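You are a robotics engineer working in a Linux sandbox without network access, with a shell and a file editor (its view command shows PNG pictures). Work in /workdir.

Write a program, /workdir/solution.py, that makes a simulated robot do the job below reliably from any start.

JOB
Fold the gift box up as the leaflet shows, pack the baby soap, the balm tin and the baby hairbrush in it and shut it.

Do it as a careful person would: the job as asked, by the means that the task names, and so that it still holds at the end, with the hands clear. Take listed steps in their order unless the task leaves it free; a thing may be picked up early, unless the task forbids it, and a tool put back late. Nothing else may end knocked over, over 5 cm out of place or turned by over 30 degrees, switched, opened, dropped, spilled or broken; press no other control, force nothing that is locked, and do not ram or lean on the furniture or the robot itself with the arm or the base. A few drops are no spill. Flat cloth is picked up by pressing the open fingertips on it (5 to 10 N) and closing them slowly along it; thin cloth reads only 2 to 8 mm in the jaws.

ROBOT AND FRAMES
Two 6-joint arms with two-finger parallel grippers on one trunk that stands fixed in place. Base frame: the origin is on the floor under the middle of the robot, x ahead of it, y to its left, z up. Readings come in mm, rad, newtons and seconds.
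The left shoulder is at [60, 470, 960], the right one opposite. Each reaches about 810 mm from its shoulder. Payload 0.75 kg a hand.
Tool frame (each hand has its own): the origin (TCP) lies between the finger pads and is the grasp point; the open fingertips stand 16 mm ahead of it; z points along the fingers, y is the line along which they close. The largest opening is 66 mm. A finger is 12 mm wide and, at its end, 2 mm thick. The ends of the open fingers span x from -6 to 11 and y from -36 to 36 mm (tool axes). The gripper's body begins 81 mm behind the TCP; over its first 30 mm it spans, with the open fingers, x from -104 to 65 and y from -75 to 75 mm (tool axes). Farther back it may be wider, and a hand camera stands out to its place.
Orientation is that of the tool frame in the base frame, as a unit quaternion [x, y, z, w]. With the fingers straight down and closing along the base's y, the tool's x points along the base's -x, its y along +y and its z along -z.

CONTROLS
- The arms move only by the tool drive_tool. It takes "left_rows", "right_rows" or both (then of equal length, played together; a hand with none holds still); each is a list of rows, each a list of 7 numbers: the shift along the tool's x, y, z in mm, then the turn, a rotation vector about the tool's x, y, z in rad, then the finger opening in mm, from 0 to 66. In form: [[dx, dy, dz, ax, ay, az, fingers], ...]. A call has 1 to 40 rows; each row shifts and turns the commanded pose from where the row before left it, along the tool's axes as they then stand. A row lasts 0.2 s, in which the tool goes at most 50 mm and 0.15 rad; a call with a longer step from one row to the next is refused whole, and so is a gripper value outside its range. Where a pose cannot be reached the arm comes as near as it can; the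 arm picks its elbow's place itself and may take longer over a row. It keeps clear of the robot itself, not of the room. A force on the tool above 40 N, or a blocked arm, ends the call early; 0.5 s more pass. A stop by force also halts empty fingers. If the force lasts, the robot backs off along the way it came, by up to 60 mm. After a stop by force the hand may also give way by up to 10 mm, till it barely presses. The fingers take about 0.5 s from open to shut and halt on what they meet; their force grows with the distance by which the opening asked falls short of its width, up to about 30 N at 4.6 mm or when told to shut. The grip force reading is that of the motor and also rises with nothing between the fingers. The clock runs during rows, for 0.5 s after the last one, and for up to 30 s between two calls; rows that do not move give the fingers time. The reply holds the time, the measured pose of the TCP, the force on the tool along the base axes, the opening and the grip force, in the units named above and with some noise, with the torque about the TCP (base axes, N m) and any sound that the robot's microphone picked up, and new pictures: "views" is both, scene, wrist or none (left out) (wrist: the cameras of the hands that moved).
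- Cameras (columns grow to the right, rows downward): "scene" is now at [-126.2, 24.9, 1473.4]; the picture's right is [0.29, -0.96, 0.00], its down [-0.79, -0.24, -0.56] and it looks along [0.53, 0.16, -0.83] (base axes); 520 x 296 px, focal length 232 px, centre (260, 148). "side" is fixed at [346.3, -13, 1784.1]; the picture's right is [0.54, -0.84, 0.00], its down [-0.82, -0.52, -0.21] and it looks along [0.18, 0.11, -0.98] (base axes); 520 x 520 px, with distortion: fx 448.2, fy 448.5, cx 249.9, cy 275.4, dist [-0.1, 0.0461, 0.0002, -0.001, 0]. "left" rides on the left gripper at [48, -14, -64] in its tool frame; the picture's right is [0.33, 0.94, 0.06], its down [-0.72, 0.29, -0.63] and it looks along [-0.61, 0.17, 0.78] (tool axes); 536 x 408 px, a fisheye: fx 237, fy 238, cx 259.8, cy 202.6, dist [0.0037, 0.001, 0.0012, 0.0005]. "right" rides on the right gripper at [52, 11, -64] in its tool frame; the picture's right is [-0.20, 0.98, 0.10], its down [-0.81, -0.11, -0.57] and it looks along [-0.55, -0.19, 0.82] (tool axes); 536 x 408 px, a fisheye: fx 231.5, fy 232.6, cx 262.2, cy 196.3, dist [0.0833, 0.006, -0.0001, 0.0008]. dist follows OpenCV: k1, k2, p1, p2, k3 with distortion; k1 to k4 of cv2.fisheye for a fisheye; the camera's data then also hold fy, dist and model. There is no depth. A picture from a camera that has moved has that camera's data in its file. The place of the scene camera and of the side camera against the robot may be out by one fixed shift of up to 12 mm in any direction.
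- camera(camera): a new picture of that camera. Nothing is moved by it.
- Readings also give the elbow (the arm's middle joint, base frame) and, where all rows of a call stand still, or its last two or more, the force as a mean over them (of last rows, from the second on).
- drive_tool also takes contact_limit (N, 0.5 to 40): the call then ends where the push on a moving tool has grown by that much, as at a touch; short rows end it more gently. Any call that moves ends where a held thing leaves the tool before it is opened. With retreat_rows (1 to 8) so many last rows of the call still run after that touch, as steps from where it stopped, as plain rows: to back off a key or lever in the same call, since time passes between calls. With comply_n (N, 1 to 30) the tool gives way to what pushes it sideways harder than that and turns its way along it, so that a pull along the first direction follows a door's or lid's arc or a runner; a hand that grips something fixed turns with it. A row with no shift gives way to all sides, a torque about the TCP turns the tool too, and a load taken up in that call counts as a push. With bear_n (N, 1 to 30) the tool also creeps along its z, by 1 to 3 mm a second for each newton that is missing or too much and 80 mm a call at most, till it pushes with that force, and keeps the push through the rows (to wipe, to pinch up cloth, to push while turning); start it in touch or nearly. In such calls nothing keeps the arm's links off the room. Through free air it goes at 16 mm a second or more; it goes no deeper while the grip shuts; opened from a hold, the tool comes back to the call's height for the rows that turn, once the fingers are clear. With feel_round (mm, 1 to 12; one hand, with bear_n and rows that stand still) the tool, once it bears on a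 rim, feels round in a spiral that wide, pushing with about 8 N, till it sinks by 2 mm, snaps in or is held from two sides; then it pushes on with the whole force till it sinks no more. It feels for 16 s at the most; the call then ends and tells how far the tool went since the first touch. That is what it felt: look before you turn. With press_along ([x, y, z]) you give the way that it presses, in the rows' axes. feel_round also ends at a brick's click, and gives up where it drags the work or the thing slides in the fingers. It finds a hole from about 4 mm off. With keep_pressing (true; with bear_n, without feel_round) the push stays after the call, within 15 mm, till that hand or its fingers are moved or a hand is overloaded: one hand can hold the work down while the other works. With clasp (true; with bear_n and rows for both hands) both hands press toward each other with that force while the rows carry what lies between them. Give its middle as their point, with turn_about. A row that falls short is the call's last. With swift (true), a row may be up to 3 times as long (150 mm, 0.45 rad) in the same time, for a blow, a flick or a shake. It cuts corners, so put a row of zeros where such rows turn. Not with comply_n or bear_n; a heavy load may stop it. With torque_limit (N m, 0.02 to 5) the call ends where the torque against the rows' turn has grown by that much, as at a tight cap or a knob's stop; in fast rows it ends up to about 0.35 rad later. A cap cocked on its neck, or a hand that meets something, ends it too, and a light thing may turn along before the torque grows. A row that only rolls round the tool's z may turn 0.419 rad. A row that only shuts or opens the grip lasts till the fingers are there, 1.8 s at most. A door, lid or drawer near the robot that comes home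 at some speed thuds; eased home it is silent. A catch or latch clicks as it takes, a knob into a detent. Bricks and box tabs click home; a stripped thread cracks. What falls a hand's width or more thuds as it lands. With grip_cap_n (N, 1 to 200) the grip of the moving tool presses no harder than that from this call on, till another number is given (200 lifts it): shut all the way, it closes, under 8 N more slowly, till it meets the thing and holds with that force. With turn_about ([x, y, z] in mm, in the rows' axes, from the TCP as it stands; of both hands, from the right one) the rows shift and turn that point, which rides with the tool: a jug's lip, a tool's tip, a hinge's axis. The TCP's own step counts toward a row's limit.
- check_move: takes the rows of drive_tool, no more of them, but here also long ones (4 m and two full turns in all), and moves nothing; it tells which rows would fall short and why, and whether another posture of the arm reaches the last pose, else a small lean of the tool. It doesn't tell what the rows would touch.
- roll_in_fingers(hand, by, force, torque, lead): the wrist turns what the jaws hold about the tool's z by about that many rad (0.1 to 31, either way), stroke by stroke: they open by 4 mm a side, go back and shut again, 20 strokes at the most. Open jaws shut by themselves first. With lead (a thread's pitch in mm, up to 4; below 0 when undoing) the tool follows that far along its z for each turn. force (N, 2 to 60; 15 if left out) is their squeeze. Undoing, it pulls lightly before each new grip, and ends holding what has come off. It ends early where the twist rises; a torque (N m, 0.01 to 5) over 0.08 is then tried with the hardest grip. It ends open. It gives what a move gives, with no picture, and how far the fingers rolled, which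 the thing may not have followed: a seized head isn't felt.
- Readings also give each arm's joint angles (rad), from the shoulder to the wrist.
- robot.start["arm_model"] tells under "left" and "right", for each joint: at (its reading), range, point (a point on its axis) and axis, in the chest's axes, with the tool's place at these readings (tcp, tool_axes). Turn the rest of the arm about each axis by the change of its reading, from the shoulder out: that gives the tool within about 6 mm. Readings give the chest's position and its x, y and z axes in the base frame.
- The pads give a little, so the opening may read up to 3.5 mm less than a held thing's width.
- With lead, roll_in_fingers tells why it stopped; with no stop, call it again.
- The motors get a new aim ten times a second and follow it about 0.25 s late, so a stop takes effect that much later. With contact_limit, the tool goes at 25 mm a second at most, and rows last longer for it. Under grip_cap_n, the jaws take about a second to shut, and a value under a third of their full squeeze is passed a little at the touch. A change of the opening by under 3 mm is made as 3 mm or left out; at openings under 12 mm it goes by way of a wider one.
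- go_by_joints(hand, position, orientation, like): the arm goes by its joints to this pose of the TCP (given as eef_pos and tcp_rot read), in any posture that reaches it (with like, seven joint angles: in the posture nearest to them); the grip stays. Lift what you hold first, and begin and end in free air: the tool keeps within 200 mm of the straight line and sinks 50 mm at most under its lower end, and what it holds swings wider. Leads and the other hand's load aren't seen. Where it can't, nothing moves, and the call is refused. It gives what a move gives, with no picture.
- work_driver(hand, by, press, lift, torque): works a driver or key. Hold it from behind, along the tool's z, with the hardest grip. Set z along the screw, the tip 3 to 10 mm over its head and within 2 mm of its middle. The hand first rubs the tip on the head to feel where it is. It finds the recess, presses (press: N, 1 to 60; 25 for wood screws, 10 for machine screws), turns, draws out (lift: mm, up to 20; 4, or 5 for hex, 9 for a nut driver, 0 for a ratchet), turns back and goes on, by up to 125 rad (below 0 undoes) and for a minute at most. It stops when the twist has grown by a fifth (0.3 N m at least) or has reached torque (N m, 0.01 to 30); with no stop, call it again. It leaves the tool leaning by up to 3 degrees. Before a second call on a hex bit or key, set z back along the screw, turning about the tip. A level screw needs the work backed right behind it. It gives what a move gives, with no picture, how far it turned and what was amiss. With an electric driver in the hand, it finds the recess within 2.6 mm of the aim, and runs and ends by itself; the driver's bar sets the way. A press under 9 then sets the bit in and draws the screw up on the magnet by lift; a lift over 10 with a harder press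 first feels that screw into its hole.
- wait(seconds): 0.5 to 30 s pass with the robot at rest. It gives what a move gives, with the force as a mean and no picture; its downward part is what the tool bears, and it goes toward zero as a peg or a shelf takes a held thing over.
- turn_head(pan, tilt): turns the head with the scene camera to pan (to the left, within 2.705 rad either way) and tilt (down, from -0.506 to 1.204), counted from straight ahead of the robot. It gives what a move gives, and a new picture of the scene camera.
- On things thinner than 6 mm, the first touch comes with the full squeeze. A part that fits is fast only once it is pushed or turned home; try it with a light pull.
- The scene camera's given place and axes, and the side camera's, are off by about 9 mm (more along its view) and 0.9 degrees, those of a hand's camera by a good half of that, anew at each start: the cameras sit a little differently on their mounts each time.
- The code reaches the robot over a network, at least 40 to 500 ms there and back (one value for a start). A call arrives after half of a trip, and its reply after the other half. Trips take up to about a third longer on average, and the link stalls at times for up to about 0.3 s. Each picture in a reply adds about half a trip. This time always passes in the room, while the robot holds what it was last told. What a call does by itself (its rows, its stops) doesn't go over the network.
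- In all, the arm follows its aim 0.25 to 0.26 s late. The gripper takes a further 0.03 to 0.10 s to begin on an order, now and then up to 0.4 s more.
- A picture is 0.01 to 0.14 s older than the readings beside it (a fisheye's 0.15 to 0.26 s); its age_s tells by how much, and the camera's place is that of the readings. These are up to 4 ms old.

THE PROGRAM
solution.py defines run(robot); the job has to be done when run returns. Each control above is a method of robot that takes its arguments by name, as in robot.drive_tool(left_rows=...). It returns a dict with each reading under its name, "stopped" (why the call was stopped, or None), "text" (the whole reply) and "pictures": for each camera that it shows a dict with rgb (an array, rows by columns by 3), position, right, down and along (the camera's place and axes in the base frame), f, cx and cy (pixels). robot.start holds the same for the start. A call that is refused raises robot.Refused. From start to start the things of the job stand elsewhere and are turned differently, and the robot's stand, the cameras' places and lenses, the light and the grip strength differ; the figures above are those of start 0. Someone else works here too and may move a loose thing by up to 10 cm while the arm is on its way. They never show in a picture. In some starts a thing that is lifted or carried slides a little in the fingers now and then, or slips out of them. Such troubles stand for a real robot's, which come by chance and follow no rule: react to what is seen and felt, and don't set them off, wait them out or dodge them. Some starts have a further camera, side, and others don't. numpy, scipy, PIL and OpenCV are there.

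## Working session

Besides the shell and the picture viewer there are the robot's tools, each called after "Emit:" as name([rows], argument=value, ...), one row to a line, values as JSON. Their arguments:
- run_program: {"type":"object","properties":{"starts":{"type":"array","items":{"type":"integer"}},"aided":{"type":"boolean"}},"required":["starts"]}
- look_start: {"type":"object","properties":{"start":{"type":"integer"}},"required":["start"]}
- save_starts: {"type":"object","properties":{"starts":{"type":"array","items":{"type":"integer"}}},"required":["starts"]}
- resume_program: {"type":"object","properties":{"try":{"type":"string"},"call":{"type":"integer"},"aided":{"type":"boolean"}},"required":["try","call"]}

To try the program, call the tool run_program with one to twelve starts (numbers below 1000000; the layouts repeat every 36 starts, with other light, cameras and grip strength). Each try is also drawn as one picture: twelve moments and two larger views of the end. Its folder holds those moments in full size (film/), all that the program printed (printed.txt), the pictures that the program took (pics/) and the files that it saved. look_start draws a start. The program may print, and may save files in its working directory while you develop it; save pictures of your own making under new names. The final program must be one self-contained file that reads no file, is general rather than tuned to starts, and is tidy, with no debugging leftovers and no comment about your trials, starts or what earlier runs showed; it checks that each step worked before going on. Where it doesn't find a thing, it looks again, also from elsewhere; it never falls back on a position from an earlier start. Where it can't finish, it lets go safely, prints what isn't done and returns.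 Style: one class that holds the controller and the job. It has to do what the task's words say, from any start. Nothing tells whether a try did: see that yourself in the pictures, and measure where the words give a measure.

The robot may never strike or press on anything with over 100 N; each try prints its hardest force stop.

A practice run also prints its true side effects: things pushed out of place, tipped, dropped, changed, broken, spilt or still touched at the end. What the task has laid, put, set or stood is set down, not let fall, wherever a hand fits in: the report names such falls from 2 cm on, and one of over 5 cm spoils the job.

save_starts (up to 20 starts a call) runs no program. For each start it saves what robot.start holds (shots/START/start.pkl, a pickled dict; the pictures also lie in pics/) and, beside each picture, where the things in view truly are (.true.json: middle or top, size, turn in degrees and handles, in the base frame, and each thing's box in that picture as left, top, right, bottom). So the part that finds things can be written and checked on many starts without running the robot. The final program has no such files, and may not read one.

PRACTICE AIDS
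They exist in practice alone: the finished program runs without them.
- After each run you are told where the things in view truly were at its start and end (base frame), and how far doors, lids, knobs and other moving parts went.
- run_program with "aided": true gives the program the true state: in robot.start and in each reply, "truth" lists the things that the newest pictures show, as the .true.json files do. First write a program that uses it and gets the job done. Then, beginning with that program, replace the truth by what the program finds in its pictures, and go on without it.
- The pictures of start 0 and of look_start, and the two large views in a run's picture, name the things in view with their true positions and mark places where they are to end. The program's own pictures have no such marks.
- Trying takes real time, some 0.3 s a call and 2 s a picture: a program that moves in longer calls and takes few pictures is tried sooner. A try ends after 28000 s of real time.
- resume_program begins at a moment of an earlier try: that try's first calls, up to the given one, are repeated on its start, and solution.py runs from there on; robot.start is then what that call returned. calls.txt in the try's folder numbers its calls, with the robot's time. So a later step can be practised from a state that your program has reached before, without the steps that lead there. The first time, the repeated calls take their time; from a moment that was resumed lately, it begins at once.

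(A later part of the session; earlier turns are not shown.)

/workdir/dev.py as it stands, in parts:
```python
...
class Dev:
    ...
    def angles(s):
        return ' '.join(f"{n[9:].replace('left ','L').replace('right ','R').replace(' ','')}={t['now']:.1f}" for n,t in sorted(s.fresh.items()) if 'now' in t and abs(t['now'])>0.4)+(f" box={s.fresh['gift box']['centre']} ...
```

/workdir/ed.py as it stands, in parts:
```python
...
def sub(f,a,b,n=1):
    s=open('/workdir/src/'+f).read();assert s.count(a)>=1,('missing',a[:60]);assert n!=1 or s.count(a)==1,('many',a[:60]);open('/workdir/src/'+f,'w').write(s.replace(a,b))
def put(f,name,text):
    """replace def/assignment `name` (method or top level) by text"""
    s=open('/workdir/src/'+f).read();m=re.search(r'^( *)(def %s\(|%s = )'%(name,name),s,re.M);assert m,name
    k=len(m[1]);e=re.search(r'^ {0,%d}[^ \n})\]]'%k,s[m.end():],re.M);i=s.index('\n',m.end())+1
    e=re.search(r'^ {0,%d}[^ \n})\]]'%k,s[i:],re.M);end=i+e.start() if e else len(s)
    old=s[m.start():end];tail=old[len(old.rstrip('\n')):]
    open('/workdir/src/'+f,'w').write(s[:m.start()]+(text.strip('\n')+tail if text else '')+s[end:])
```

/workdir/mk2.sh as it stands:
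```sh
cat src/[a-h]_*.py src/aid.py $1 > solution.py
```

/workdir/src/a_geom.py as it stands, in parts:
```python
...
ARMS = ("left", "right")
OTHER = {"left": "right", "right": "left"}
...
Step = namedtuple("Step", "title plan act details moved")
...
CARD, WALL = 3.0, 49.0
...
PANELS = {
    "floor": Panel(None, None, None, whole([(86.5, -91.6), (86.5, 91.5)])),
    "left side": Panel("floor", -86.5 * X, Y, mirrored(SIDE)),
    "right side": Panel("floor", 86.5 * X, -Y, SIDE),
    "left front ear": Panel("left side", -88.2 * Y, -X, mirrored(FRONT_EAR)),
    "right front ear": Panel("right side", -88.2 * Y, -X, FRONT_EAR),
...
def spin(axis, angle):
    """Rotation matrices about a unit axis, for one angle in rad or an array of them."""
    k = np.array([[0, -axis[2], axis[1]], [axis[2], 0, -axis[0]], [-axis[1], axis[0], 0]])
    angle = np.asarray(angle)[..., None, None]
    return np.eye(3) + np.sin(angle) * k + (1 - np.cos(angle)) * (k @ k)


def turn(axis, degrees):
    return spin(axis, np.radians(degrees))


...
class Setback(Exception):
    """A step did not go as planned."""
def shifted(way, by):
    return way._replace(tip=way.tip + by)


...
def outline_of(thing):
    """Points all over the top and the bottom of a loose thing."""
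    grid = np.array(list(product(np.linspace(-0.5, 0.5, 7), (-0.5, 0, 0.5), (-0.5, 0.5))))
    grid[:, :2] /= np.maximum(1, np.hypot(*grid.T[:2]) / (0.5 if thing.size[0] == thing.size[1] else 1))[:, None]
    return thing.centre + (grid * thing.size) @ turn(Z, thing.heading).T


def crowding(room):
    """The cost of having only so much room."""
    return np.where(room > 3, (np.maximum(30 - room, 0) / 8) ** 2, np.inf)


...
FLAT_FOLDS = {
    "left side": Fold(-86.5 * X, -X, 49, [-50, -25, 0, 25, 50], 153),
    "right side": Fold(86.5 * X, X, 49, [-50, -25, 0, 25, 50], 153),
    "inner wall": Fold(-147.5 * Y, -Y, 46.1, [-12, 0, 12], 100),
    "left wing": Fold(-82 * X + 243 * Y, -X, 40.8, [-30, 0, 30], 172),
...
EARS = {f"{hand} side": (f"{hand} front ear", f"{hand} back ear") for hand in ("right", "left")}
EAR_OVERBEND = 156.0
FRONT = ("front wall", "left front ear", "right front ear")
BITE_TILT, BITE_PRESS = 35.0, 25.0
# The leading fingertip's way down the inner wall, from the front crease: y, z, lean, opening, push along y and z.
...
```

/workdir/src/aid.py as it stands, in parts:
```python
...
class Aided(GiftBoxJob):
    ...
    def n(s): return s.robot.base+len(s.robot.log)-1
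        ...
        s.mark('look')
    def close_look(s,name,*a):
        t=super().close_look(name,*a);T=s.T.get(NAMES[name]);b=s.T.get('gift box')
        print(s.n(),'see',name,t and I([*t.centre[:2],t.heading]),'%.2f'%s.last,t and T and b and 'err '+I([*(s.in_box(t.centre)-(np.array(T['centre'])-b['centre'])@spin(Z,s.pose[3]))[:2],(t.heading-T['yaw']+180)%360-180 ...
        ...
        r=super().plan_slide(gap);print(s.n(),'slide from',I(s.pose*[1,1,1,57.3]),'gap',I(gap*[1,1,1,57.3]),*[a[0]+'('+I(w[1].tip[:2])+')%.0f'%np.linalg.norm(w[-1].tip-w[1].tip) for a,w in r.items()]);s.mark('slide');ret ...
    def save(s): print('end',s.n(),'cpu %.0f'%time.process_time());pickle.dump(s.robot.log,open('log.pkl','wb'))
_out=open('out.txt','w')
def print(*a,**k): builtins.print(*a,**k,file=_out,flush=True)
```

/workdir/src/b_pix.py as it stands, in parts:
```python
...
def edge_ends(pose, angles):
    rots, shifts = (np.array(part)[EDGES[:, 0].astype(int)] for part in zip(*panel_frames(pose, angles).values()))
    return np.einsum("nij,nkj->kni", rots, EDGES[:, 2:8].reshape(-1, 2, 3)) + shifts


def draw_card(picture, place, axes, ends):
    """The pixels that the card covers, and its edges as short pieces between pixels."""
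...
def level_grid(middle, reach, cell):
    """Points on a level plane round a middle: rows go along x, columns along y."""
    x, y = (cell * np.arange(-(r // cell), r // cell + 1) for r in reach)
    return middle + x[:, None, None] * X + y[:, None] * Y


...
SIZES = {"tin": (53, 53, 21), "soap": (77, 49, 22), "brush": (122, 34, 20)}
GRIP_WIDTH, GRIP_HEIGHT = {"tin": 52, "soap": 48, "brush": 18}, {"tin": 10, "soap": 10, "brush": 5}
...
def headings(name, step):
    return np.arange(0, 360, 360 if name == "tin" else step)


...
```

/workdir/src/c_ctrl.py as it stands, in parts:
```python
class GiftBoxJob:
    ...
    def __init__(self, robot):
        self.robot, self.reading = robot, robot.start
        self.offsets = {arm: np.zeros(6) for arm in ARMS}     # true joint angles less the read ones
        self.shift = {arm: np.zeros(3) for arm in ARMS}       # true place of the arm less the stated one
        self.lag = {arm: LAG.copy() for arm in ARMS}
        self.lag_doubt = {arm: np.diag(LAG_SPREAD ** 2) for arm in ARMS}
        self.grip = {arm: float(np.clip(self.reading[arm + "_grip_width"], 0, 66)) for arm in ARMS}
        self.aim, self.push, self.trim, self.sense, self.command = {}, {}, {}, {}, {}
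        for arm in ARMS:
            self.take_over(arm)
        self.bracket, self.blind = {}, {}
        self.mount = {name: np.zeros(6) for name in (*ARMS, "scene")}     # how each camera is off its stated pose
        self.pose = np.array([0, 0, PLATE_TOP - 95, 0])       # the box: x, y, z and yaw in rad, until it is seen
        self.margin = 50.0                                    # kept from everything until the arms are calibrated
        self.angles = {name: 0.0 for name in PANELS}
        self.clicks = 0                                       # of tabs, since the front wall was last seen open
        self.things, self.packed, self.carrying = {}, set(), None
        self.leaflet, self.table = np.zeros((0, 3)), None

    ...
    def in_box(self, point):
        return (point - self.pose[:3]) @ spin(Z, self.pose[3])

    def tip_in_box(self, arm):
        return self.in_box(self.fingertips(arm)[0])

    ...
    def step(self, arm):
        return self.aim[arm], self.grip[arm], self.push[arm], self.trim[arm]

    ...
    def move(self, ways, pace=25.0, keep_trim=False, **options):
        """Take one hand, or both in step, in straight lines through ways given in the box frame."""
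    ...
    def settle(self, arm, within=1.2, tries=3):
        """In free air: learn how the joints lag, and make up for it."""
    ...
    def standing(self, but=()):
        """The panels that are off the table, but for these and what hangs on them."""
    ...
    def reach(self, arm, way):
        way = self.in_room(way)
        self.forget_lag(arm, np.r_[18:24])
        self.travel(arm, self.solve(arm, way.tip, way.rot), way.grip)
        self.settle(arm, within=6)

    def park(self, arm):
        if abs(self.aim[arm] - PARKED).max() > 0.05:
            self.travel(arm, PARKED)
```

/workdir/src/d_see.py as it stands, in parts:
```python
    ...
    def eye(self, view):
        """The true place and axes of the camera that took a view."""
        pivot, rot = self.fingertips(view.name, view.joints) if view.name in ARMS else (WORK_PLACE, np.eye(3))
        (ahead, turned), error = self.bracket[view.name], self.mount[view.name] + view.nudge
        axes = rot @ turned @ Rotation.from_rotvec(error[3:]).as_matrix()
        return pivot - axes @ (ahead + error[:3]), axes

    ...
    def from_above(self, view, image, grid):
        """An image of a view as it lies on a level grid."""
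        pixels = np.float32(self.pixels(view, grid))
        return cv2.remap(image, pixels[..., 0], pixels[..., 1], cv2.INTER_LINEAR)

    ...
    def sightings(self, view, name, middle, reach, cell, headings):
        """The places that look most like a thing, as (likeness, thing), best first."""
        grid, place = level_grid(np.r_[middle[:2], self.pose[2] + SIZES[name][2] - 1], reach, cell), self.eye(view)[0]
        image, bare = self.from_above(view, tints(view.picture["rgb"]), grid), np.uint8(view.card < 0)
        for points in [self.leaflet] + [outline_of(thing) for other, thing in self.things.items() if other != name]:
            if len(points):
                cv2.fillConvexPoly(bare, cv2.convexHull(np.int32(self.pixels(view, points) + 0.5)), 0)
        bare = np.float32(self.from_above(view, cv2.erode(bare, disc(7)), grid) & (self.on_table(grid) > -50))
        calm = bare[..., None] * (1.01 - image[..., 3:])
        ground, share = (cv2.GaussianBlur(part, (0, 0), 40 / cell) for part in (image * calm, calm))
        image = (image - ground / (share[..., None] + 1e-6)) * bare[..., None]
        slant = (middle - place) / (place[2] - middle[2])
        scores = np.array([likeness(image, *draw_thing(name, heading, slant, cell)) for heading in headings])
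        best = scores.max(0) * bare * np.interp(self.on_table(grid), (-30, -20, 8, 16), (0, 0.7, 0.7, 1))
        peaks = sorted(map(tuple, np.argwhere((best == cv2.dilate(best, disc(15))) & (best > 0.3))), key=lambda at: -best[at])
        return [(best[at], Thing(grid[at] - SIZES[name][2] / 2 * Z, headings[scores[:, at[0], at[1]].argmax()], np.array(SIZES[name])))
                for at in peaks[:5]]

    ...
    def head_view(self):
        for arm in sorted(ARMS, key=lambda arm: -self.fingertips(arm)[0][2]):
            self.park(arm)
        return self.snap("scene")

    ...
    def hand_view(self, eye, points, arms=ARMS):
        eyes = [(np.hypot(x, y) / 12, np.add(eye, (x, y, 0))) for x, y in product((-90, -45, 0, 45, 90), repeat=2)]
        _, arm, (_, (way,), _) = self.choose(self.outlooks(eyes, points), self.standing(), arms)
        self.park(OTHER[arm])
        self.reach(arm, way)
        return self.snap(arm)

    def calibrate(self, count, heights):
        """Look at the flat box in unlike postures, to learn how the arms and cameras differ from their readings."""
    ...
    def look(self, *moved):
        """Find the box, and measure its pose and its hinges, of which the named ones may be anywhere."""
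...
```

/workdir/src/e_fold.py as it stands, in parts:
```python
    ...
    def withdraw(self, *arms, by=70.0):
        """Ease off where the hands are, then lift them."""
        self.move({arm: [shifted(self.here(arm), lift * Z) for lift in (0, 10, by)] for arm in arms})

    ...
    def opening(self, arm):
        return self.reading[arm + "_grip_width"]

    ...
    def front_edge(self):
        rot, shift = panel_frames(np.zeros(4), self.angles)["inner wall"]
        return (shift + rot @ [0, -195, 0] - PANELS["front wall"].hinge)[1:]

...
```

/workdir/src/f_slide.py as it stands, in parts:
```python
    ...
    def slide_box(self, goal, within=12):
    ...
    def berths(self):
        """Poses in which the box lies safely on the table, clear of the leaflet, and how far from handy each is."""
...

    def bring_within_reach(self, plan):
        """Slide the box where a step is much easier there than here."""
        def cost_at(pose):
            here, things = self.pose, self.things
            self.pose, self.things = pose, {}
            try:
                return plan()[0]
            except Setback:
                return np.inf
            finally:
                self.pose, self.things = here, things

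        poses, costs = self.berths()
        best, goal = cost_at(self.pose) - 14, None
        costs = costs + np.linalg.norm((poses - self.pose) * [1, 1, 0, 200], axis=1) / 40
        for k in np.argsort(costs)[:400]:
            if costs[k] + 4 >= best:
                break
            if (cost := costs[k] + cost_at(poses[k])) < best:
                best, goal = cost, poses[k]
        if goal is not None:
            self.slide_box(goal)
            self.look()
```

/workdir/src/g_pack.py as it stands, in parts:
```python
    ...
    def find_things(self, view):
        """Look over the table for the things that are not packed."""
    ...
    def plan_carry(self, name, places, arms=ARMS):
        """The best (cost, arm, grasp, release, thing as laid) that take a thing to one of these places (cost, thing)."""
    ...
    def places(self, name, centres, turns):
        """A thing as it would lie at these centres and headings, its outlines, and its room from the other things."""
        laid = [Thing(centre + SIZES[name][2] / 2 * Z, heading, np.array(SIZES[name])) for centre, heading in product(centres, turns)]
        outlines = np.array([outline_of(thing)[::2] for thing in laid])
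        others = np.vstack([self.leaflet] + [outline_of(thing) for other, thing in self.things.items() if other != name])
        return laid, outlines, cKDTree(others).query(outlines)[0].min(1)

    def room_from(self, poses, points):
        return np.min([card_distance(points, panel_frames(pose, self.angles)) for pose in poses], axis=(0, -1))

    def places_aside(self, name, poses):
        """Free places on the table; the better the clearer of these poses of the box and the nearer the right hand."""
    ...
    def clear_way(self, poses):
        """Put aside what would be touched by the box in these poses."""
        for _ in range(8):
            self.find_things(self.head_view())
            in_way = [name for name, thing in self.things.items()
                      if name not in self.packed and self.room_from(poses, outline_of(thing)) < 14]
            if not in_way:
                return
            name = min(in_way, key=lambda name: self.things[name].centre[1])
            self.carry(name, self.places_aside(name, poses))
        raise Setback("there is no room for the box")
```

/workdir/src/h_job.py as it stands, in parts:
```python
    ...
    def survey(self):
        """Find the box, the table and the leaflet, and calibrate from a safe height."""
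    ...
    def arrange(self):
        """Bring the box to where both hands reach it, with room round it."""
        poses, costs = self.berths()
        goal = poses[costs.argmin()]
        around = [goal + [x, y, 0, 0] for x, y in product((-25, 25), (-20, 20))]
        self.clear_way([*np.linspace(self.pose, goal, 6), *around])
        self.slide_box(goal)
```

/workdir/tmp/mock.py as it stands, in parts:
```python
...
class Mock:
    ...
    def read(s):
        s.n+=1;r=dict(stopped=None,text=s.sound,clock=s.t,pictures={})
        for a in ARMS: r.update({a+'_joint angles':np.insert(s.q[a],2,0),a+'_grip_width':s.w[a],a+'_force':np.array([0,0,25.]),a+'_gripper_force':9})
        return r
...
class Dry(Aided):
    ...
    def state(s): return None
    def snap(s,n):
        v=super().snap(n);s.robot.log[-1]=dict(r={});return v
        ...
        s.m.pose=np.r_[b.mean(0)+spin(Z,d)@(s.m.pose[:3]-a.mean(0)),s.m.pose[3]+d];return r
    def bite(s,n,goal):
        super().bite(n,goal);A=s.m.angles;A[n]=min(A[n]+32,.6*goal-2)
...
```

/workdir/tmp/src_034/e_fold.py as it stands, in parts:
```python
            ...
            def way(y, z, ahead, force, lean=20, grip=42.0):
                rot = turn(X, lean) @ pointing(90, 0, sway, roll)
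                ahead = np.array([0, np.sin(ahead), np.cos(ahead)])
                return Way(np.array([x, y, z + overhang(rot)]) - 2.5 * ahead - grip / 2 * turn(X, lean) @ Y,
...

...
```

```bash
cd /workdir && python3 - <<'E'
from ed import *
sub('a_geom.py',"50], 153)","50], 167)",2)
sub('a_geom.py',"12], 100)","12], 147)")
f='g_pack.py'
put(f,'close_look','''
    def spot(self, view, name, place):
        """A thing as a hand's view shows it at or near a place, or None."""
        for _, rough in self.sightings(view, name, place, (150, 150), 3, headings(name, 10))[:1]:
            for score, thing in self.sightings(view, name, rough.centre, (90, 90), 1.5, rough.heading + np.arange(-6, 7, 2))[:1]:
                return thing if score > 0.45 else None

    def close_look(self, name, place):
        centre = self.in_box(place)
        return self.spot(self.hand_view(centre + 190 * Z, centre + 50 * turn(Z, np.arange(0, 360, 30)) @ X), name, place)
''')
put(f,'carry','''
    def hover(self, name, places):
        """Bring an open hand over a thing and follow it until it is seen to lie as planned."""
        for _ in range(4):
            _, arm, grasp, _, _ = self.plan_carry(name, places)
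            self.park(OTHER[arm])
            self.reach(arm, shifted(grasp, 55 * Z)._replace(grip=66.0))
            before = self.things.pop(name)
            thing = self.spot(self.snap(arm), name, before.centre) or self.close_look(name, before.centre)
            if thing is None:
                raise Setback(f"the {name} is not where it was")
            self.things[name] = thing
            if np.linalg.norm(thing.centre - before.centre) < 15:
                return self.plan_carry(name, places, [arm])
        raise Setback(f"the {name} does not lie still")

    def shut_on(self, arm, way, force):
        """Shut the jaws gently, until they stand."""
        for _ in range(8):
            before = self.opening(arm)
            self.move({arm: [way._replace(grip=0.0)] * 4}, grip_cap_n=force)
            if before - self.opening(arm) < 2:
                break
        return self.opening(arm)

    def set_down(self, arm, way, lift, width):
        held = way._replace(grip=0.0)
        self.reach(arm, shifted(held, lift))
        self.settle(arm, within=2.5)
        for ways in ([shifted(held, 12 * Z)], [held._replace(push=-1.5 * Z)]):
            if self.opening(arm) < width / 2:
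                raise Setback("the thing has slipped out of the fingers")
            self.move({arm: ways}, pace=12)
        self.carrying = None
        self.move({arm: [way._replace(grip=min(66.0, width + 14))] * 3}, grip_cap_n=200)
        self.withdraw(arm, by=80)

    def carry(self, name, places):
        _, arm, grasp, release, laid = self.hover(name, places)
        lift, raised = (72 if self.standing() else 40) * Z, abs(grasp.rot[2, 1]) * (grasp.grip - GRIP_WIDTH[name]) / 2 * Z
        self.reach(arm, shifted(grasp, 55 * Z))
        self.move({arm: [shifted(grasp, raised + 28 * Z)]})
        self.settle(arm, within=2)
        self.move({arm: [shifted(grasp, raised)]}, pace=10)
        width = self.shut_on(arm, grasp._replace(push=-1.5 * Z), 9)
        del self.things[name]
        self.packed.discard(name)
        if not -13 < width - GRIP_WIDTH[name] < 8:
            raise Setback(f"the {name} is not in the hand")
        self.carrying = arm
        try:
            self.move({arm: [shifted(grasp, by)._replace(grip=0.0) for by in (15 * Z, lift)]}, pace=15)
            self.set_down(arm, release, lift, width)
        except Setback:
            if self.carrying and self.shut_on(arm, self.here(arm), 9) > width / 2:
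                self.withdraw(arm, by=40)
                self.set_down(arm, grasp, lift, width)
            raise
        finally:
            self.carrying = None
        self.things[name] = laid
''')
sub(f,'''            self.find_things(self.head_view())
            in_way = [name for name, thing in self.things.items()
                      if name not in self.packed and self.room_from(poses, outline_of(thing)) < 14]
            if not in_way:
                return
            name = min(in_way, key=lambda name: self.things[name].centre[1])
            self.carry(name, self.places_aside(name, poses))
        raise Setback("there is no room for the box")
''','''            self.find_things(self.head_view())
            in_way = [name for name, thing in self.things.items()
                      if name not in self.packed and self.room_from(poses, outline_of(thing)) < 14]
            if not in_way:
                return
            name = min(in_way, key=lambda name: self.things[name].centre[1])
            self.attempt(self.carry, name, self.places_aside(name, poses))
        raise Setback("there is no room for the box")

    def inset(self, outlines):
        """How far outlines lie within the part of the floor that the wings and the flap leave free, along x and y."""
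        return (FREE_FLOOR[1] - abs(self.in_box(outlines)[..., :2] - FREE_FLOOR[0])).min(-2)

    def places_inside(self, name):
        """Free places in the box; the better the farther in a corner, while there is more to pack."""
        centres = self.pose[:3] + level_grid(np.r_[FREE_FLOOR[0], CARD / 2], (56, 56), 4).reshape(-1, 3) @ spin(Z, self.pose[3]).T
        laid, outlines, room = self.places(name, centres, np.degrees(self.pose[3]) + np.arange(0, 360, 90))
        inset, more = self.inset(outlines), len(SIZES) - len(self.packed | {name})
        costs = np.where(inset.min(1) < 0, np.inf, crowding(2 * room - 5) + inset.min(1) / 4 * more + inset.sum(1) / 5 * (more == 1))
        return [place for place in zip(costs, laid) if np.isfinite(place[0])]

    def pack(self, _, name):
        """Take a thing into the box, or nearer to the right hand where no hand reaches both."""
        self.find_things(self.head_view())
        if name not in self.things:
            raise Setback(f"the {name} is not to be seen")
        self.carry(name, self.places_inside(name) + [(cost + 60, laid) for cost, laid in self.places_aside(name, [self.pose])])
        self.check_contents()

    def check_contents(self):
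        view = self.hand_view((0, 0, 200), 70 * turn(Z, np.arange(0, 360, 30)) @ X)
        for name, thing in list(self.things.items()):
            if self.inset(outline_of(thing)).min() > -30:
                self.packed.discard(name)
                if seen := self.spot(view, name, self.things.pop(name).centre):
                    self.things[name] = seen
                    if self.inset(outline_of(seen)).min() > -8:
                        self.packed.add(name)
''')
sub('a_geom.py',"EAR_OVERBEND = 156.0\n","EAR_OVERBEND = 156.0\nFREE_FLOOR = np.array([[0, 8], [68, 68]])                     # middle and half size\n")
put('f_slide.py','bring_within_reach','''
    def cost_at(self, pose, step):
        """How hard a step would be with the box in a pose and nothing loose round it."""
        here, things = self.pose, self.things
        self.pose, self.things = pose, {}
        try:
            return step.plan(*step.details)[0]
        except Setback:
            return np.inf
        finally:
            self.pose, self.things = here, things

    def bring_within_reach(self, step):
        """Slide the box where a step is much easier there than here."""
        poses, costs = self.berths()
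        best, goal = self.cost_at(self.pose, step) - 14, None
        costs = costs + np.linalg.norm((poses - self.pose) * [1, 1, 0, 200], axis=1) / 40
        for k in np.argsort(costs)[:400]:
            if costs[k] + 4 >= best:
                break
            if (cost := costs[k] + self.cost_at(poses[k], step)) < best:
                best, goal = cost, poses[k]
        if goal is not None:
            self.slide_box(goal)
            self.look()
''')
open('src/h_job.py','a').write('''
    def let_go(self):
        """Free the hands from whatever they touch, and lift them."""
        for arm in ARMS:
            here = self.here(arm)
            self.move({arm: [here._replace(grip=min(66.0, self.opening(arm) + 16 * (self.opening(arm) > 1)))] * 3}, grip_cap_n=200)
        for arm in sorted(ARMS, key=lambda arm: -self.tip_in_box(arm)[2]):
            if self.tip_in_box(arm)[2] < 130:
                self.withdraw(arm)

    def attempt(self, action, *details):
        """Whether an action goes through; after a setback the hands are freed."""
        for first in (True, False, False, False):
            try:
                action(*details) if first else self.let_go()
                return first
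            except (Setback, self.robot.Refused) as setback:
                print("Setback:", setback)
        return False

    def bite_step(self, name, *moved):
        return Step(f"fold the {name}", self.plan_bite, self.bite, (name,), (name, *moved))

    def wall_step(self):
        """The next step for the side walls, their ears and the front wall."""
        angle, chain = self.angles, ("front wall", "wall top", "inner wall")
        rolled = angle["front wall"] > 80 and angle["wall top"] + angle["inner wall"] > 165
        if rolled and self.clicks >= 2:
            return None
        if rolled:
            x = (0, 47, -47)[self.tries["press the tabs home"] % 3]
            return Step("press the tabs home", self.plan_crest, self.press_crest, (x,), chain)
        self.clicks = 0
        for side, ears in EARS.items():
            if angle[side] < 83 and max(angle[ear] for ear in ears) < 25:
                return self.bite_step(side, *ears)
        for side, ear in ((side, ear) for side in EARS for ear in EARS[side]):
            if angle[ear] < 80:
                return Step(f"fold the {ear}", self.plan_ear, self.fold_ear, (ear,), (side, ear))
        if self.front_edge()[1] < 8:
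            return self.bite_step("inner wall", "wall top", "front wall")
        if angle["front wall"] < 30:
            return Step("raise the front wall", self.plan_rise, self.raise_front, (), chain)
        for side in EARS:
            if angle[side] < 87 and self.tries[f"true the {side}"] < 3:
                return Step(f"true the {side}", self.plan_true, self.true_side, (side,), (side,))
        return Step("roll the inner wall in", self.plan_roll, self.roll_front, (), chain)

    def lid_step(self):
        """The next step for the lid and what goes under it."""
        angle = self.angles
        if angle["back wall"] + angle["lid"] > 175:
            return None
        for name, enough in (("right wing", 92), ("left wing", 92), ("flap", 42)):
            if angle[name] < enough and angle["back wall"] < 10:
                return self.bite_step(name)
        if angle["back wall"] < 16:
            return Step("raise the back wall", self.plan_lift, self.lift_lid, (), ("back wall", "lid"))
        for name in ("brush", "soap", "tin"):
            if name not in self.packed:
                return Step(f"pack the {name}", lambda name: [0], self.pack, (name,), ())
        return Step("shut the lid", self.plan_shut, self.shut_lid, (), ("back wall", "lid", "flap"))

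    def do(self, step):
        self.bring_within_reach(step)
        step.act(step.plan(*step.details), *step.details)

    def fold_and_pack(self):
        """Do what the box still needs, measuring it after every step."""
        while step := self.wall_step() or self.lid_step():
            if self.tries[step.title] >= (14 if step.act == self.bite else 5):
                raise Setback(f"could not {step.title}")
            self.tries[step.title] += 1
            self.attempt(self.do, step)
            self.insist(self.look, *step.moved)

    def insist(self, action, *details):
        if not any(self.attempt(action, *details) for _ in range(3)):
            raise Setback(f"could not {action.__name__}")
''')
sub('c_ctrl.py',"        self.clicks = 0 ","        self.tries = Counter()\n        self.clicks = 0 ")
sub('d_see.py','''        calm = bare[..., None] * (1.01 - image[..., 3:])
        ground, share = (cv2.GaussianBlur(part, (0, 0), 40 / cell) for part in (image * calm, calm))
        image = (image - ground / (share[..., None] + 1e-6)) * bare[..., None]
''','''        card = self.from_above(view, draw_card(view.picture, *self.eye(view), edge_ends(self.pose, self.angles))[0], grid)
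        calm = (bare * (1.001 - card))[..., None] * (1.01 - image[..., 3:])
        ground, share = (cv2.GaussianBlur(part, (0, 0), 40 / cell) + part.mean((0, 1)) / 50 for part in (image * calm, calm))
        image = (image - ground / (share[..., None] + 1e-6)) * bare[..., None]
        image[..., 0] -= 0.2 * card * (1 - bare) * (view.name in ARMS)
''')
s=open('tmp/mock.py').read()
s=s[:s.index("    def bite(s,n,goal)")]+'''    def bite(s,p,n):
        super().bite(p,n);A=s.m.angles;A[n]=min(A[n]+32,dict(s=88,w=96,f=50)[n.split()[-1][0]])
    def fold_ear(s,p,n): super().fold_ear(p,n);s.m.angles[n]=90;s.m.angles[PANELS[n].parent]=81
    def true_side(s,p,n): super().true_side(p,n);s.m.angles[n]=91
    def raise_front(s,p): super().raise_front(p);s.m.angles['front wall']=50
    def roll_front(s,p): super().roll_front(p);s.m.angles.update({'front wall':90,'wall top':78,'inner wall':101})
    def press_crest(s,*a): s.m.sound='heard: click, click';super().press_crest(*a);s.m.sound='';s.m.angles.update({'front wall':89,'wall top':90,'inner wall':89})
    def lift_lid(s,p): super().lift_lid(p);s.m.angles['back wall']=25
    def shut_lid(s,p): super().shut_lid(p);s.m.angles.update({'back wall':88,'lid':93,'flap':86,'left wing':90,'right wing':90})
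'''
open('tmp/mock.py','w').write(s)
a=open('src/aid.py').read()
a=a.replace("def close_look(s,name,*a):\n        t=super().close_look(name,*a)","def spot(s,view,name,*a):\n        s.robot.log[-1].setdefault('spots',[]).append((s.state(),(view.name,view.picture,view.joints),name,a));t=super().spot(view,name,*a)")
a=a.replace("    def save(s)","""    def do(s,step):
        p=step.plan
        def plan(*a):
            r=p(*a);s.cost=r[:2];return r
        try: super().do(step._replace(plan=plan))
        finally: print(s.n(),step.title.replace('fold the ',''),'%.0f'%s.cost[0],*s.cost[1:],end=': ')
    cost=[0]
    def save(s)""")
open('src/aid.py','w').write(a)
E
cat > x.py <<'E'
def run(robot):
    j=Aided(robot);j.cheat=True
    try:
        j.survey();j.arrange();j.calibrate(8,[150,220]);j.fold_and_pack()
    except Exception:
        import traceback;print(traceback.format_exc()[-600:])
    j.save()
E
sh mk2.sh x.py; cat > tmp/m1.py <<'E'
exec(open('/workdir/tmp/mock.py').read())
for st in map(int,sys.argv[1:]):
    m=Mock(st);j=Dry(m);j.survey();j.arrange();j.fold_and_pack();print(m.n,m.t)
E
export OMP_NUM_THREADS=1; time python3 tmp/m1.py 3 2>&1 | tail -70
```

```text
35 cal 483,36,741,-6 err -4,-0,1 0.2,0.3,-0.1,0.1,0.0,0.2 -1,-0,1 0.2,0.1,-0.1,0.1,0.1,0.2 -0,-0,-0 cpu 3
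40 see tin 302,-158,0 0.75 err 1,1,95
51 laid tin 390,-370,0
56 slide from 483,36,741,-6 gap -83,-56,0,-9 l(0,280)75 r(0,-170)121
75 right side 1 right: 85 look rs=30/32
96 right side 1 right: 106 look rs=64
118 right side 1 right: 128 look rs=88
135 left side 2 right: 145 look ls=32
156 left side 2 right: 166 look ls=64
178 left side 2 right: 188 look ls=88
199 right front ear 2 right: 210 look rs=81 rfe=90
222 right back ear 3 left: 233 look rs=81 rbe=88/90
244 left front ear 7 right: 255 look ls=81 lfe=90
267 left back ear 8 left: 278 look ls=81 lbe=44/90
285 inner wall 5 right: 295 look iw=35/32
311 raise the front wall 1 right: 322 look fw=51
327 true the right side 0 right: 337 look rs=91
341 true the left side 0 left: 351 look ls=91
396 roll the inner wall in 4 right: 407 look fw=93/90 wt=1/78 iw=83/101
   ! 408 heard: click, click
   ! 409 heard: click, click
   ! 410 heard: click, click
   ! 411 heard: click, click
   ! 412 heard: click, click
   ! 413 heard: click, click
   ! 414 heard: click, click
   ! 415 heard: click, click
   ! 416 heard: click, click
   ! 417 heard: click, click
417 press the tabs home 0 right: 427 look fw=90 wt=74/90 iw=102/89
433 right wing 4 left: 443 look rw=29/32
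453 right wing 4 left: 463 look rw=64
474 right wing 4 left: 484 look rw=96
490 left wing 0 left: 500 look lw=32
510 left wing 0 left: 520 look lw=64
531 left wing 0 left: 541 look lw=96
547 flap 0 left: 557 look flap=30/32
567 flap 0 left: 577 look flap=50
590 raise the back wall 1 left: 600 look d(-3,-8,-0,8) bw=24
606 see brush 569,-258,192 0.62 err 1,3,0
617 laid brush 405,-21,165
621 see brush 404,-23,166 0.55 err -1,-0,1
621 pack the brush 0: 631 look
637 see soap 310,-302,300 0.75 err 2,3,0
648 laid soap 445,4,75
652 see brush None 0.31 None
652 see soap 445,1,74 0.69 err 0,-2,-1
652 pack the soap 0: 662 look
668 see brush None 0.00 None
672 see brush None 0.41 None
672 pack the brush 0: Setback: the brush is not where it was
685 look
691 see brush None 0.00 None
695 see brush None 0.41 None
695 pack the brush 0: Setback: the brush is not where it was
708 look
714 see brush None 0.00 None
718 see brush None 0.41 None
718 pack the brush 0: Setback: the brush is not where it was
731 look
737 see brush None 0.00 None
741 see brush None 0.41 None
741 pack the brush 0: Setback: the brush is not where it was
754 look
Traceback (most recent call last):
  File "/workdir/tmp/m1.py", line 3, in <module>
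    m=Mock(st);j=Dry(m);j.survey();j.arrange();j.fold_and_pack();print(m.n,m.t)
                                               ~~~~~~~~~~~~~~~^^
  File "<string>", line 1668, in fold_and_pack
x.Setback: could not pack the brush
real	1m11.799s
user	1m11.274s
sys	0m0.492s
```

Emit:
run_program(starts=[3,6,14], aided=true)

```text
start 3: the program ran to its end; ended at 2201 s after 938 calls; force stops 2, the hardest at 44 N; side effects: none; picture: runs/094_start3/film.png
truly, at the start (base frame, mm): gift box middle [487.0, 36.0, 740.0], turned -6.0 degrees; baby soap middle [311.0, -304.0, 749.0], turned -60.0 degrees; gift box inside top [487.0, 37.0, 741.0], turned -6.0 degrees; balm tin middle [305.0, -159.0, 749.0], turned -95.0 degrees; baby hairbrush middle [569.0, -261.0, 748.0], turned -168.0 degrees; gift box left side middle [376.0, 47.0, 740.0], turned to 0.0 degrees (shut 90.0, open 0.0); gift box left front ear middle [365.0, -70.0, 740.0], turned to -0.0 degrees (shut 90.0, open 0.0); gift box left back ear middle [388.0, 162.0, 740.0], turned to 0.0 degrees (shut 90.0, open 0.0); gift box front wall middle [475.0, -80.0, 740.0], turned to -0.0 degrees (shut 90.0, open 0.0); gift box wall top middle [472.0, -108.0, 740.0], turned to -0.0 degrees (shut 90.0, open 0.0); gift box back wall middle [498.0, 151.0, 740.0], turned to -0.0 degrees (shut 90.0, open 0.0); gift box inner wall middle [470.0, -135.0, 740.0], turned to 0.0 degrees (shut 90.0, open 0.0); gift box right side middle [597.0, 24.0, 740.0], turned to 0.0 degrees (shut 90.0, open 0.0); gift box left lid wing middle [409.0, 275.0, 740.0], turned to 0.0 degrees (shut 90.0, open 0.0); gift box right front ear middle [585.0, -92.0, 740.0], turned to -0.0 degrees (shut 90.0,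 open 0.0); gift box lid middle [510.0, 262.0, 740.0], turned to 0.0 degrees (shut 90.0, open 0.0)
truly, at the end (base frame, mm): gift box middle [426.0, -14.0, 740.0], turned -11.0 degrees; baby soap middle [311.0, -304.0, 749.0], turned -60.0 degrees; gift box inside top [426.0, -12.0, 742.0], turned -11.0 degrees; balm tin middle [392.0, -368.0, 749.0], turned -95.0 degrees; baby hairbrush middle [569.0, -261.0, 748.0], turned -168.0 degrees; gift box left back ear middle [383.0, 89.0, 767.0], turned to 80.7 degrees (shut 90.0, open 0.0); gift box lid middle [469.0, 209.0, 740.0], turned to 0.0 degrees (shut 90.0, open 0.0); gift box back wall middle [448.0, 100.0, 740.0], turned to -0.0 degrees (shut 90.0, open 0.0); gift box left lid wing middle [370.0, 231.0, 740.0], turned to 0.1 degrees (shut 90.0, open 0.0); gift box right back ear middle [503.0, 64.0, 767.0], turned to 84.6 degrees (shut 90.0, open 0.0); gift box right lid wing middle [569.0, 193.0, 740.0], turned to 0.1 degrees (shut 90.0, open 0.0); gift box lid flap middle [489.0, 314.0, 740.0], turned to 0.0 degrees (shut 90.0, open 0.0); gift box left side middle [339.0, 3.0, 765.0], turned to 84.3 degrees (shut 90.0, open 0.0); gift box right side middle [513.0, -31.0, 765.0], turned to 84.9 degrees (shut 90.0, open 0.0); gift box left front ear middle [350.0, -93.0, 767.0], turned to 83.4 degrees (shut 90.0, open 0.0); gift box inner wall middle [407.0, -112.0, 796.0], turned to 77.7 degrees (shut 90.0, open 0.0)
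truly, parts that move: gift box left side turns from 90 (shut) to 0 (open) degrees: 0 at the start, 0 to 143.8 on the way, 84.3 at the end; gift box left front ear turns from 90 (shut) to 0 (open) degrees: -0 at the start, -22.1 to 152.5 on the way, 83.4 at the end; gift box left back ear turns from 90 (shut) to 0 (open) degrees: 0 at the start, -22.1 to 156.5 on the way, 80.7 at the end; gift box front wall turns from 90 (shut) to 0 (open) degrees: -0 at the start, -0.1 to 93.8 on the way, 53.6 at the end; gift box wall top turns from 90 (shut) to 0 (open) degrees: -0 at the start, -0.1 to 59.4 on the way, 24.2 at the end; gift box back wall turns from 90 (shut) to 0 (open) degrees: -0 at the start, -0.1 to 0.3 on the way, -0 at the end; gift box inner wall turns from 90 (shut) to 0 (open) degrees: 0 at the start, 0 to 129.5 on the way, 77.7 at the end; gift box right side turns from 90 (shut) to 0 (open) degrees: 0 at the start, 0 to 144.6 on the way, 84.9 at the end

start 6: the program ran to its end; ended at 2415 s after 981 calls; force stops 2, the hardest at 45 N; side effects: none; picture: runs/094_start6/film.png
truly, at the start (base frame, mm): gift box middle [440.0, 76.0, 746.0], turned -24.0 degrees; baby soap middle [308.0, -125.0, 756.0], turned 122.0 degrees; gift box inside top [441.0, 77.0, 747.0], turned -24.0 degrees; balm tin middle [457.0, -188.0, 755.0], turned 37.0 degrees; baby hairbrush middle [615.0, -53.0, 754.0], turned -53.0 degrees; gift box left side middle [339.0, 122.0, 746.0], turned to 0.0 degrees (shut 90.0, open 0.0); gift box left back ear middle [386.0, 227.0, 746.0], turned to 0.0 degrees (shut 90.0, open 0.0); gift box left front ear middle [290.0, 15.0, 746.0], turned to -0.0 degrees (shut 90.0, open 0.0); gift box inner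 wall middle [369.0, -80.0, 746.0], turned to 0.0 degrees (shut 90.0, open 0.0); gift box wall top middle [380.0, -55.0, 746.0], turned to -0.0 degrees (shut 90.0, open 0.0); gift box back wall middle [488.0, 182.0, 746.0], turned to -0.0 degrees (shut 90.0, open 0.0); gift box front wall middle [392.0, -30.0, 746.0], turned to -0.0 degrees (shut 90.0, open 0.0); gift box right front ear middle [493.0, -77.0, 746.0], turned to -0.0 degrees (shut 90.0, open 0.0); gift box left lid wing middle [443.0, 328.0, 746.0], turned to 0.0 degrees (shut 90.0, open 0.0); gift box right side middle [541.0, 30.0, 746.0], turned to 0.0 degrees (shut 90.0, open 0.0); gift box lid middle [533.0, 283.0, 746.0], turned to 0.0 degrees (shut 90.0, open 0.0)
truly, at the end (base frame, mm): gift box middle [454.0, -92.0, 746.0], turned 7.0 degrees; baby soap middle [484.0, -374.0, 756.0], turned -179.0 degrees; gift box inside top [454.0, -90.0, 747.0], turned 7.0 degrees; balm tin middle [383.0, -374.0, 755.0], turned 40.0 degrees; baby hairbrush middle [404.0, -447.0, 754.0], turned 6.0 degrees; gift box lid middle [426.0, 134.0, 746.0], turned to -0.0 degrees (shut 90.0, open 0.0); gift box left back ear middle [384.0, -11.0, 771.0], turned to 87.9 degrees (shut 90.0, open 0.0); gift box back wall middle [440.0, 24.0, 746.0], turned to 0.0 degrees (shut 90.0, open 0.0); gift box right back ear middle [504.0, 6.0, 773.0], turned to 84.9 degrees (shut 90.0, open 0.0); gift box left lid wing middle [325.0, 125.0, 746.0], turned to 0.1 degrees (shut 90.0, open 0.0); gift box right lid wing middle [526.0, 150.0, 746.0], turned to 0.1 degrees (shut 90.0, open 0.0); gift box lid flap middle [413.0, 240.0, 746.0], turned to 0.0 degrees (shut 90.0, open 0.0); gift box left side middle [368.0, -102.0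, 770.0], turned to 88.8 degrees (shut 90.0, open 0.0); gift box right side middle [543.0, -81.0, 770.0], turned to 84.2 degrees (shut 90.0, open 0.0); gift box inner wall middle [466.0, -186.0, 803.0], turned to 78.7 degrees (shut 90.0, open 0.0); gift box left front ear middle [408.0, -187.0, 771.0], turned to 88.8 degrees (shut 90.0, open 0.0)
truly, parts that move: gift box left side turns from 90 (shut) to 0 (open) degrees: 0 at the start, 0 to 151.7 on the way, 88.8 at the end; gift box left back ear turns from 90 (shut) to 0 (open) degrees: 0 at the start, -39 to 160.3 on the way, 87.9 at the end; gift box left front ear turns from 90 (shut) to 0 (open) degrees: -0 at the start, -38.7 to 151.7 on the way, 88.8 at the end; gift box inner wall turns from 90 (shut) to 0 (open) degrees: 0 at the start, 0 to 131.4 on the way, 78.7 at the end; gift box wall top turns from 90 (shut) to 0 (open) degrees: -0 at the start, -0.2 to 44.1 on the way, 21.3 at the end; gift box back wall turns from 90 (shut) to 0 (open) degrees: -0 at the start, -0.1 to 0.1 on the way, 0 at the end; gift box front wall turns from 90 (shut) to 0 (open) degrees: -0 at the start, -0.1 to 104.1 on the way, 59.7 at the end; gift box right front ear turns from 90 (shut) to 0 (open) degrees: -0 at the start, -15.2 to 151.6 on the way, 88.6 at the end

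start 14: the program ran to its end; ended at 243 s after 110 calls; force stops 1, the hardest at 41 N; side effects: gift box lid is still touched; picture: runs/094_start14/film.png
truly, at the start (base frame, mm): gift box middle [420.0, 139.0, 734.0], turned 40.0 degrees; baby soap middle [541.0, -210.0, 743.0], turned -11.0 degrees; gift box inside top [419.0, 141.0, 735.0], turned 40.0 degrees; balm tin middle [422.0, -203.0, 742.0], turned 104.0 degrees; baby hairbrush middle [303.0, -136.0, 742.0], turned -102.0 degrees; gift box left front ear middle [410.0, -22.0, 734.0], turned to -0.0 degrees (shut 90.0, open 0.0); gift box left side middle [335.0, 69.0, 734.0], turned to 0.0 degrees (shut 90.0, open 0.0); gift box left back ear middle [261.0, 158.0, 734.0], turned to 0.0 degrees (shut 90.0, open 0.0); gift box back wall middle [346.0, 229.0, 734.0], turned to -0.0 degrees (shut 90.0, open 0.0); gift box inner wall middle [530.0, 7.0, 734.0], turned to 0.0 degrees (shut 90.0, open 0.0); gift box wall top middle [512.0, 28.0, 734.0], turned to -0.0 degrees (shut 90.0, open 0.0); gift box left lid wing middle [195.0, 252.0, 734.0], turned to 0.0 degrees (shut 90.0, open 0.0); gift box front wall middle [494.0, 50.0, 734.0], turned to -0.0 degrees (shut 90.0, open 0.0); gift box lid middle [275.0, 315.0, 734.0], turned to -0.0 degrees (shut 90.0, open 0.0); gift box right side middle [506.0, 210.0, 734.0], turned to -0.0 degrees (shut 90.0, open 0.0); gift box right back ear middle [432.0, 299.0, 734.0], turned to 0.0 degrees (shut 90.0, open 0.0)
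truly, at the end (base frame, mm): gift box middle [419.0, 120.0, 734.0], turned 34.0 degrees; baby soap middle [382.0, -372.0, 743.0], turned 1.0 degrees; gift box inside top [418.0, 122.0, 736.0], turned 34.0 degrees; balm tin middle [388.0, -451.0, 742.0], turned 149.0 degrees; baby hairbrush middle [486.0, -371.0, 743.0], turned 90.0 degrees; gift box inner wall middle [515.0, -22.0, 734.0], turned to 0.1 degrees (shut 90.0, open 0.0); gift box wall top middle [499.0, 0.0, 734.0], turned to -0.1 degrees (shut 90.0, open 0.0); gift box right lid wing middle [375.0, 368.0, 734.0], turned to 0.1 degrees (shut 90.0, open 0.0); gift box lid middle [292.0, 309.0, 734.0], turned to 0.0 degrees (shut 90.0, open 0.0); gift box front wall middle [484.0, 24.0, 734.0], turned to -0.0 degrees (shut 90.0, open 0.0); gift box lid flap middle [233.0, 397.0, 734.0], turned to 0.1 degrees (shut 90.0, open 0.0); gift box left front ear middle [392.0, -39.0, 734.0], turned to 0.0 degrees (shut 90.0, open 0.0); gift box left lid wing middle [207.0, 255.0, 734.0], turned to 0.0 degrees (shut 90.0, open 0.0); gift box back wall middle [354.0, 217.0, 734.0], turned to 0.0 degrees (shut 90.0, open 0.0); gift box right front ear middle [577.0, 84.0, 734.0], turned to 0.0 degrees (shut 90.0, open 0.0); gift box right back ear middle [447.0, 278.0, 734.0], turned to 0.0 degrees (shut 90.0, open 0.0)
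truly, parts that move: gift box left front ear turns from 90 (shut) to 0 (open) degrees: -0 at the start, -0 to -0 on the way, 0 at the end; gift box left side turns from 90 (shut) to 0 (open) degrees: 0 at the start, 0 to 0 on the way, -0 at the end; gift box left back ear turns from 90 (shut) to 0 (open) degrees: 0 at the start, 0 to 0 on the way, -0 at the end; gift box back wall turns from 90 (shut) to 0 (open) degrees: -0 at the start, -0 to -0 on the way, 0 at the end; gift box inner wall turns from 90 (shut) to 0 (open) degrees: 0 at the start, 0 to 0.1 on the way, 0.1 at the end; gift box wall top turns from 90 (shut) to 0 (open) degrees: -0 at the start, -0.1 to -0 on the way, -0.1 at the end; gift box left lid wing turns from 90 (shut) to 0 (open) degrees: 0 at the start, 0 to 0 on the way, 0 at the end; gift box front wall turns from 90 (shut) to 0 (open) degrees: -0 at the start, -0 to -0 on the way, -0 at the end
```

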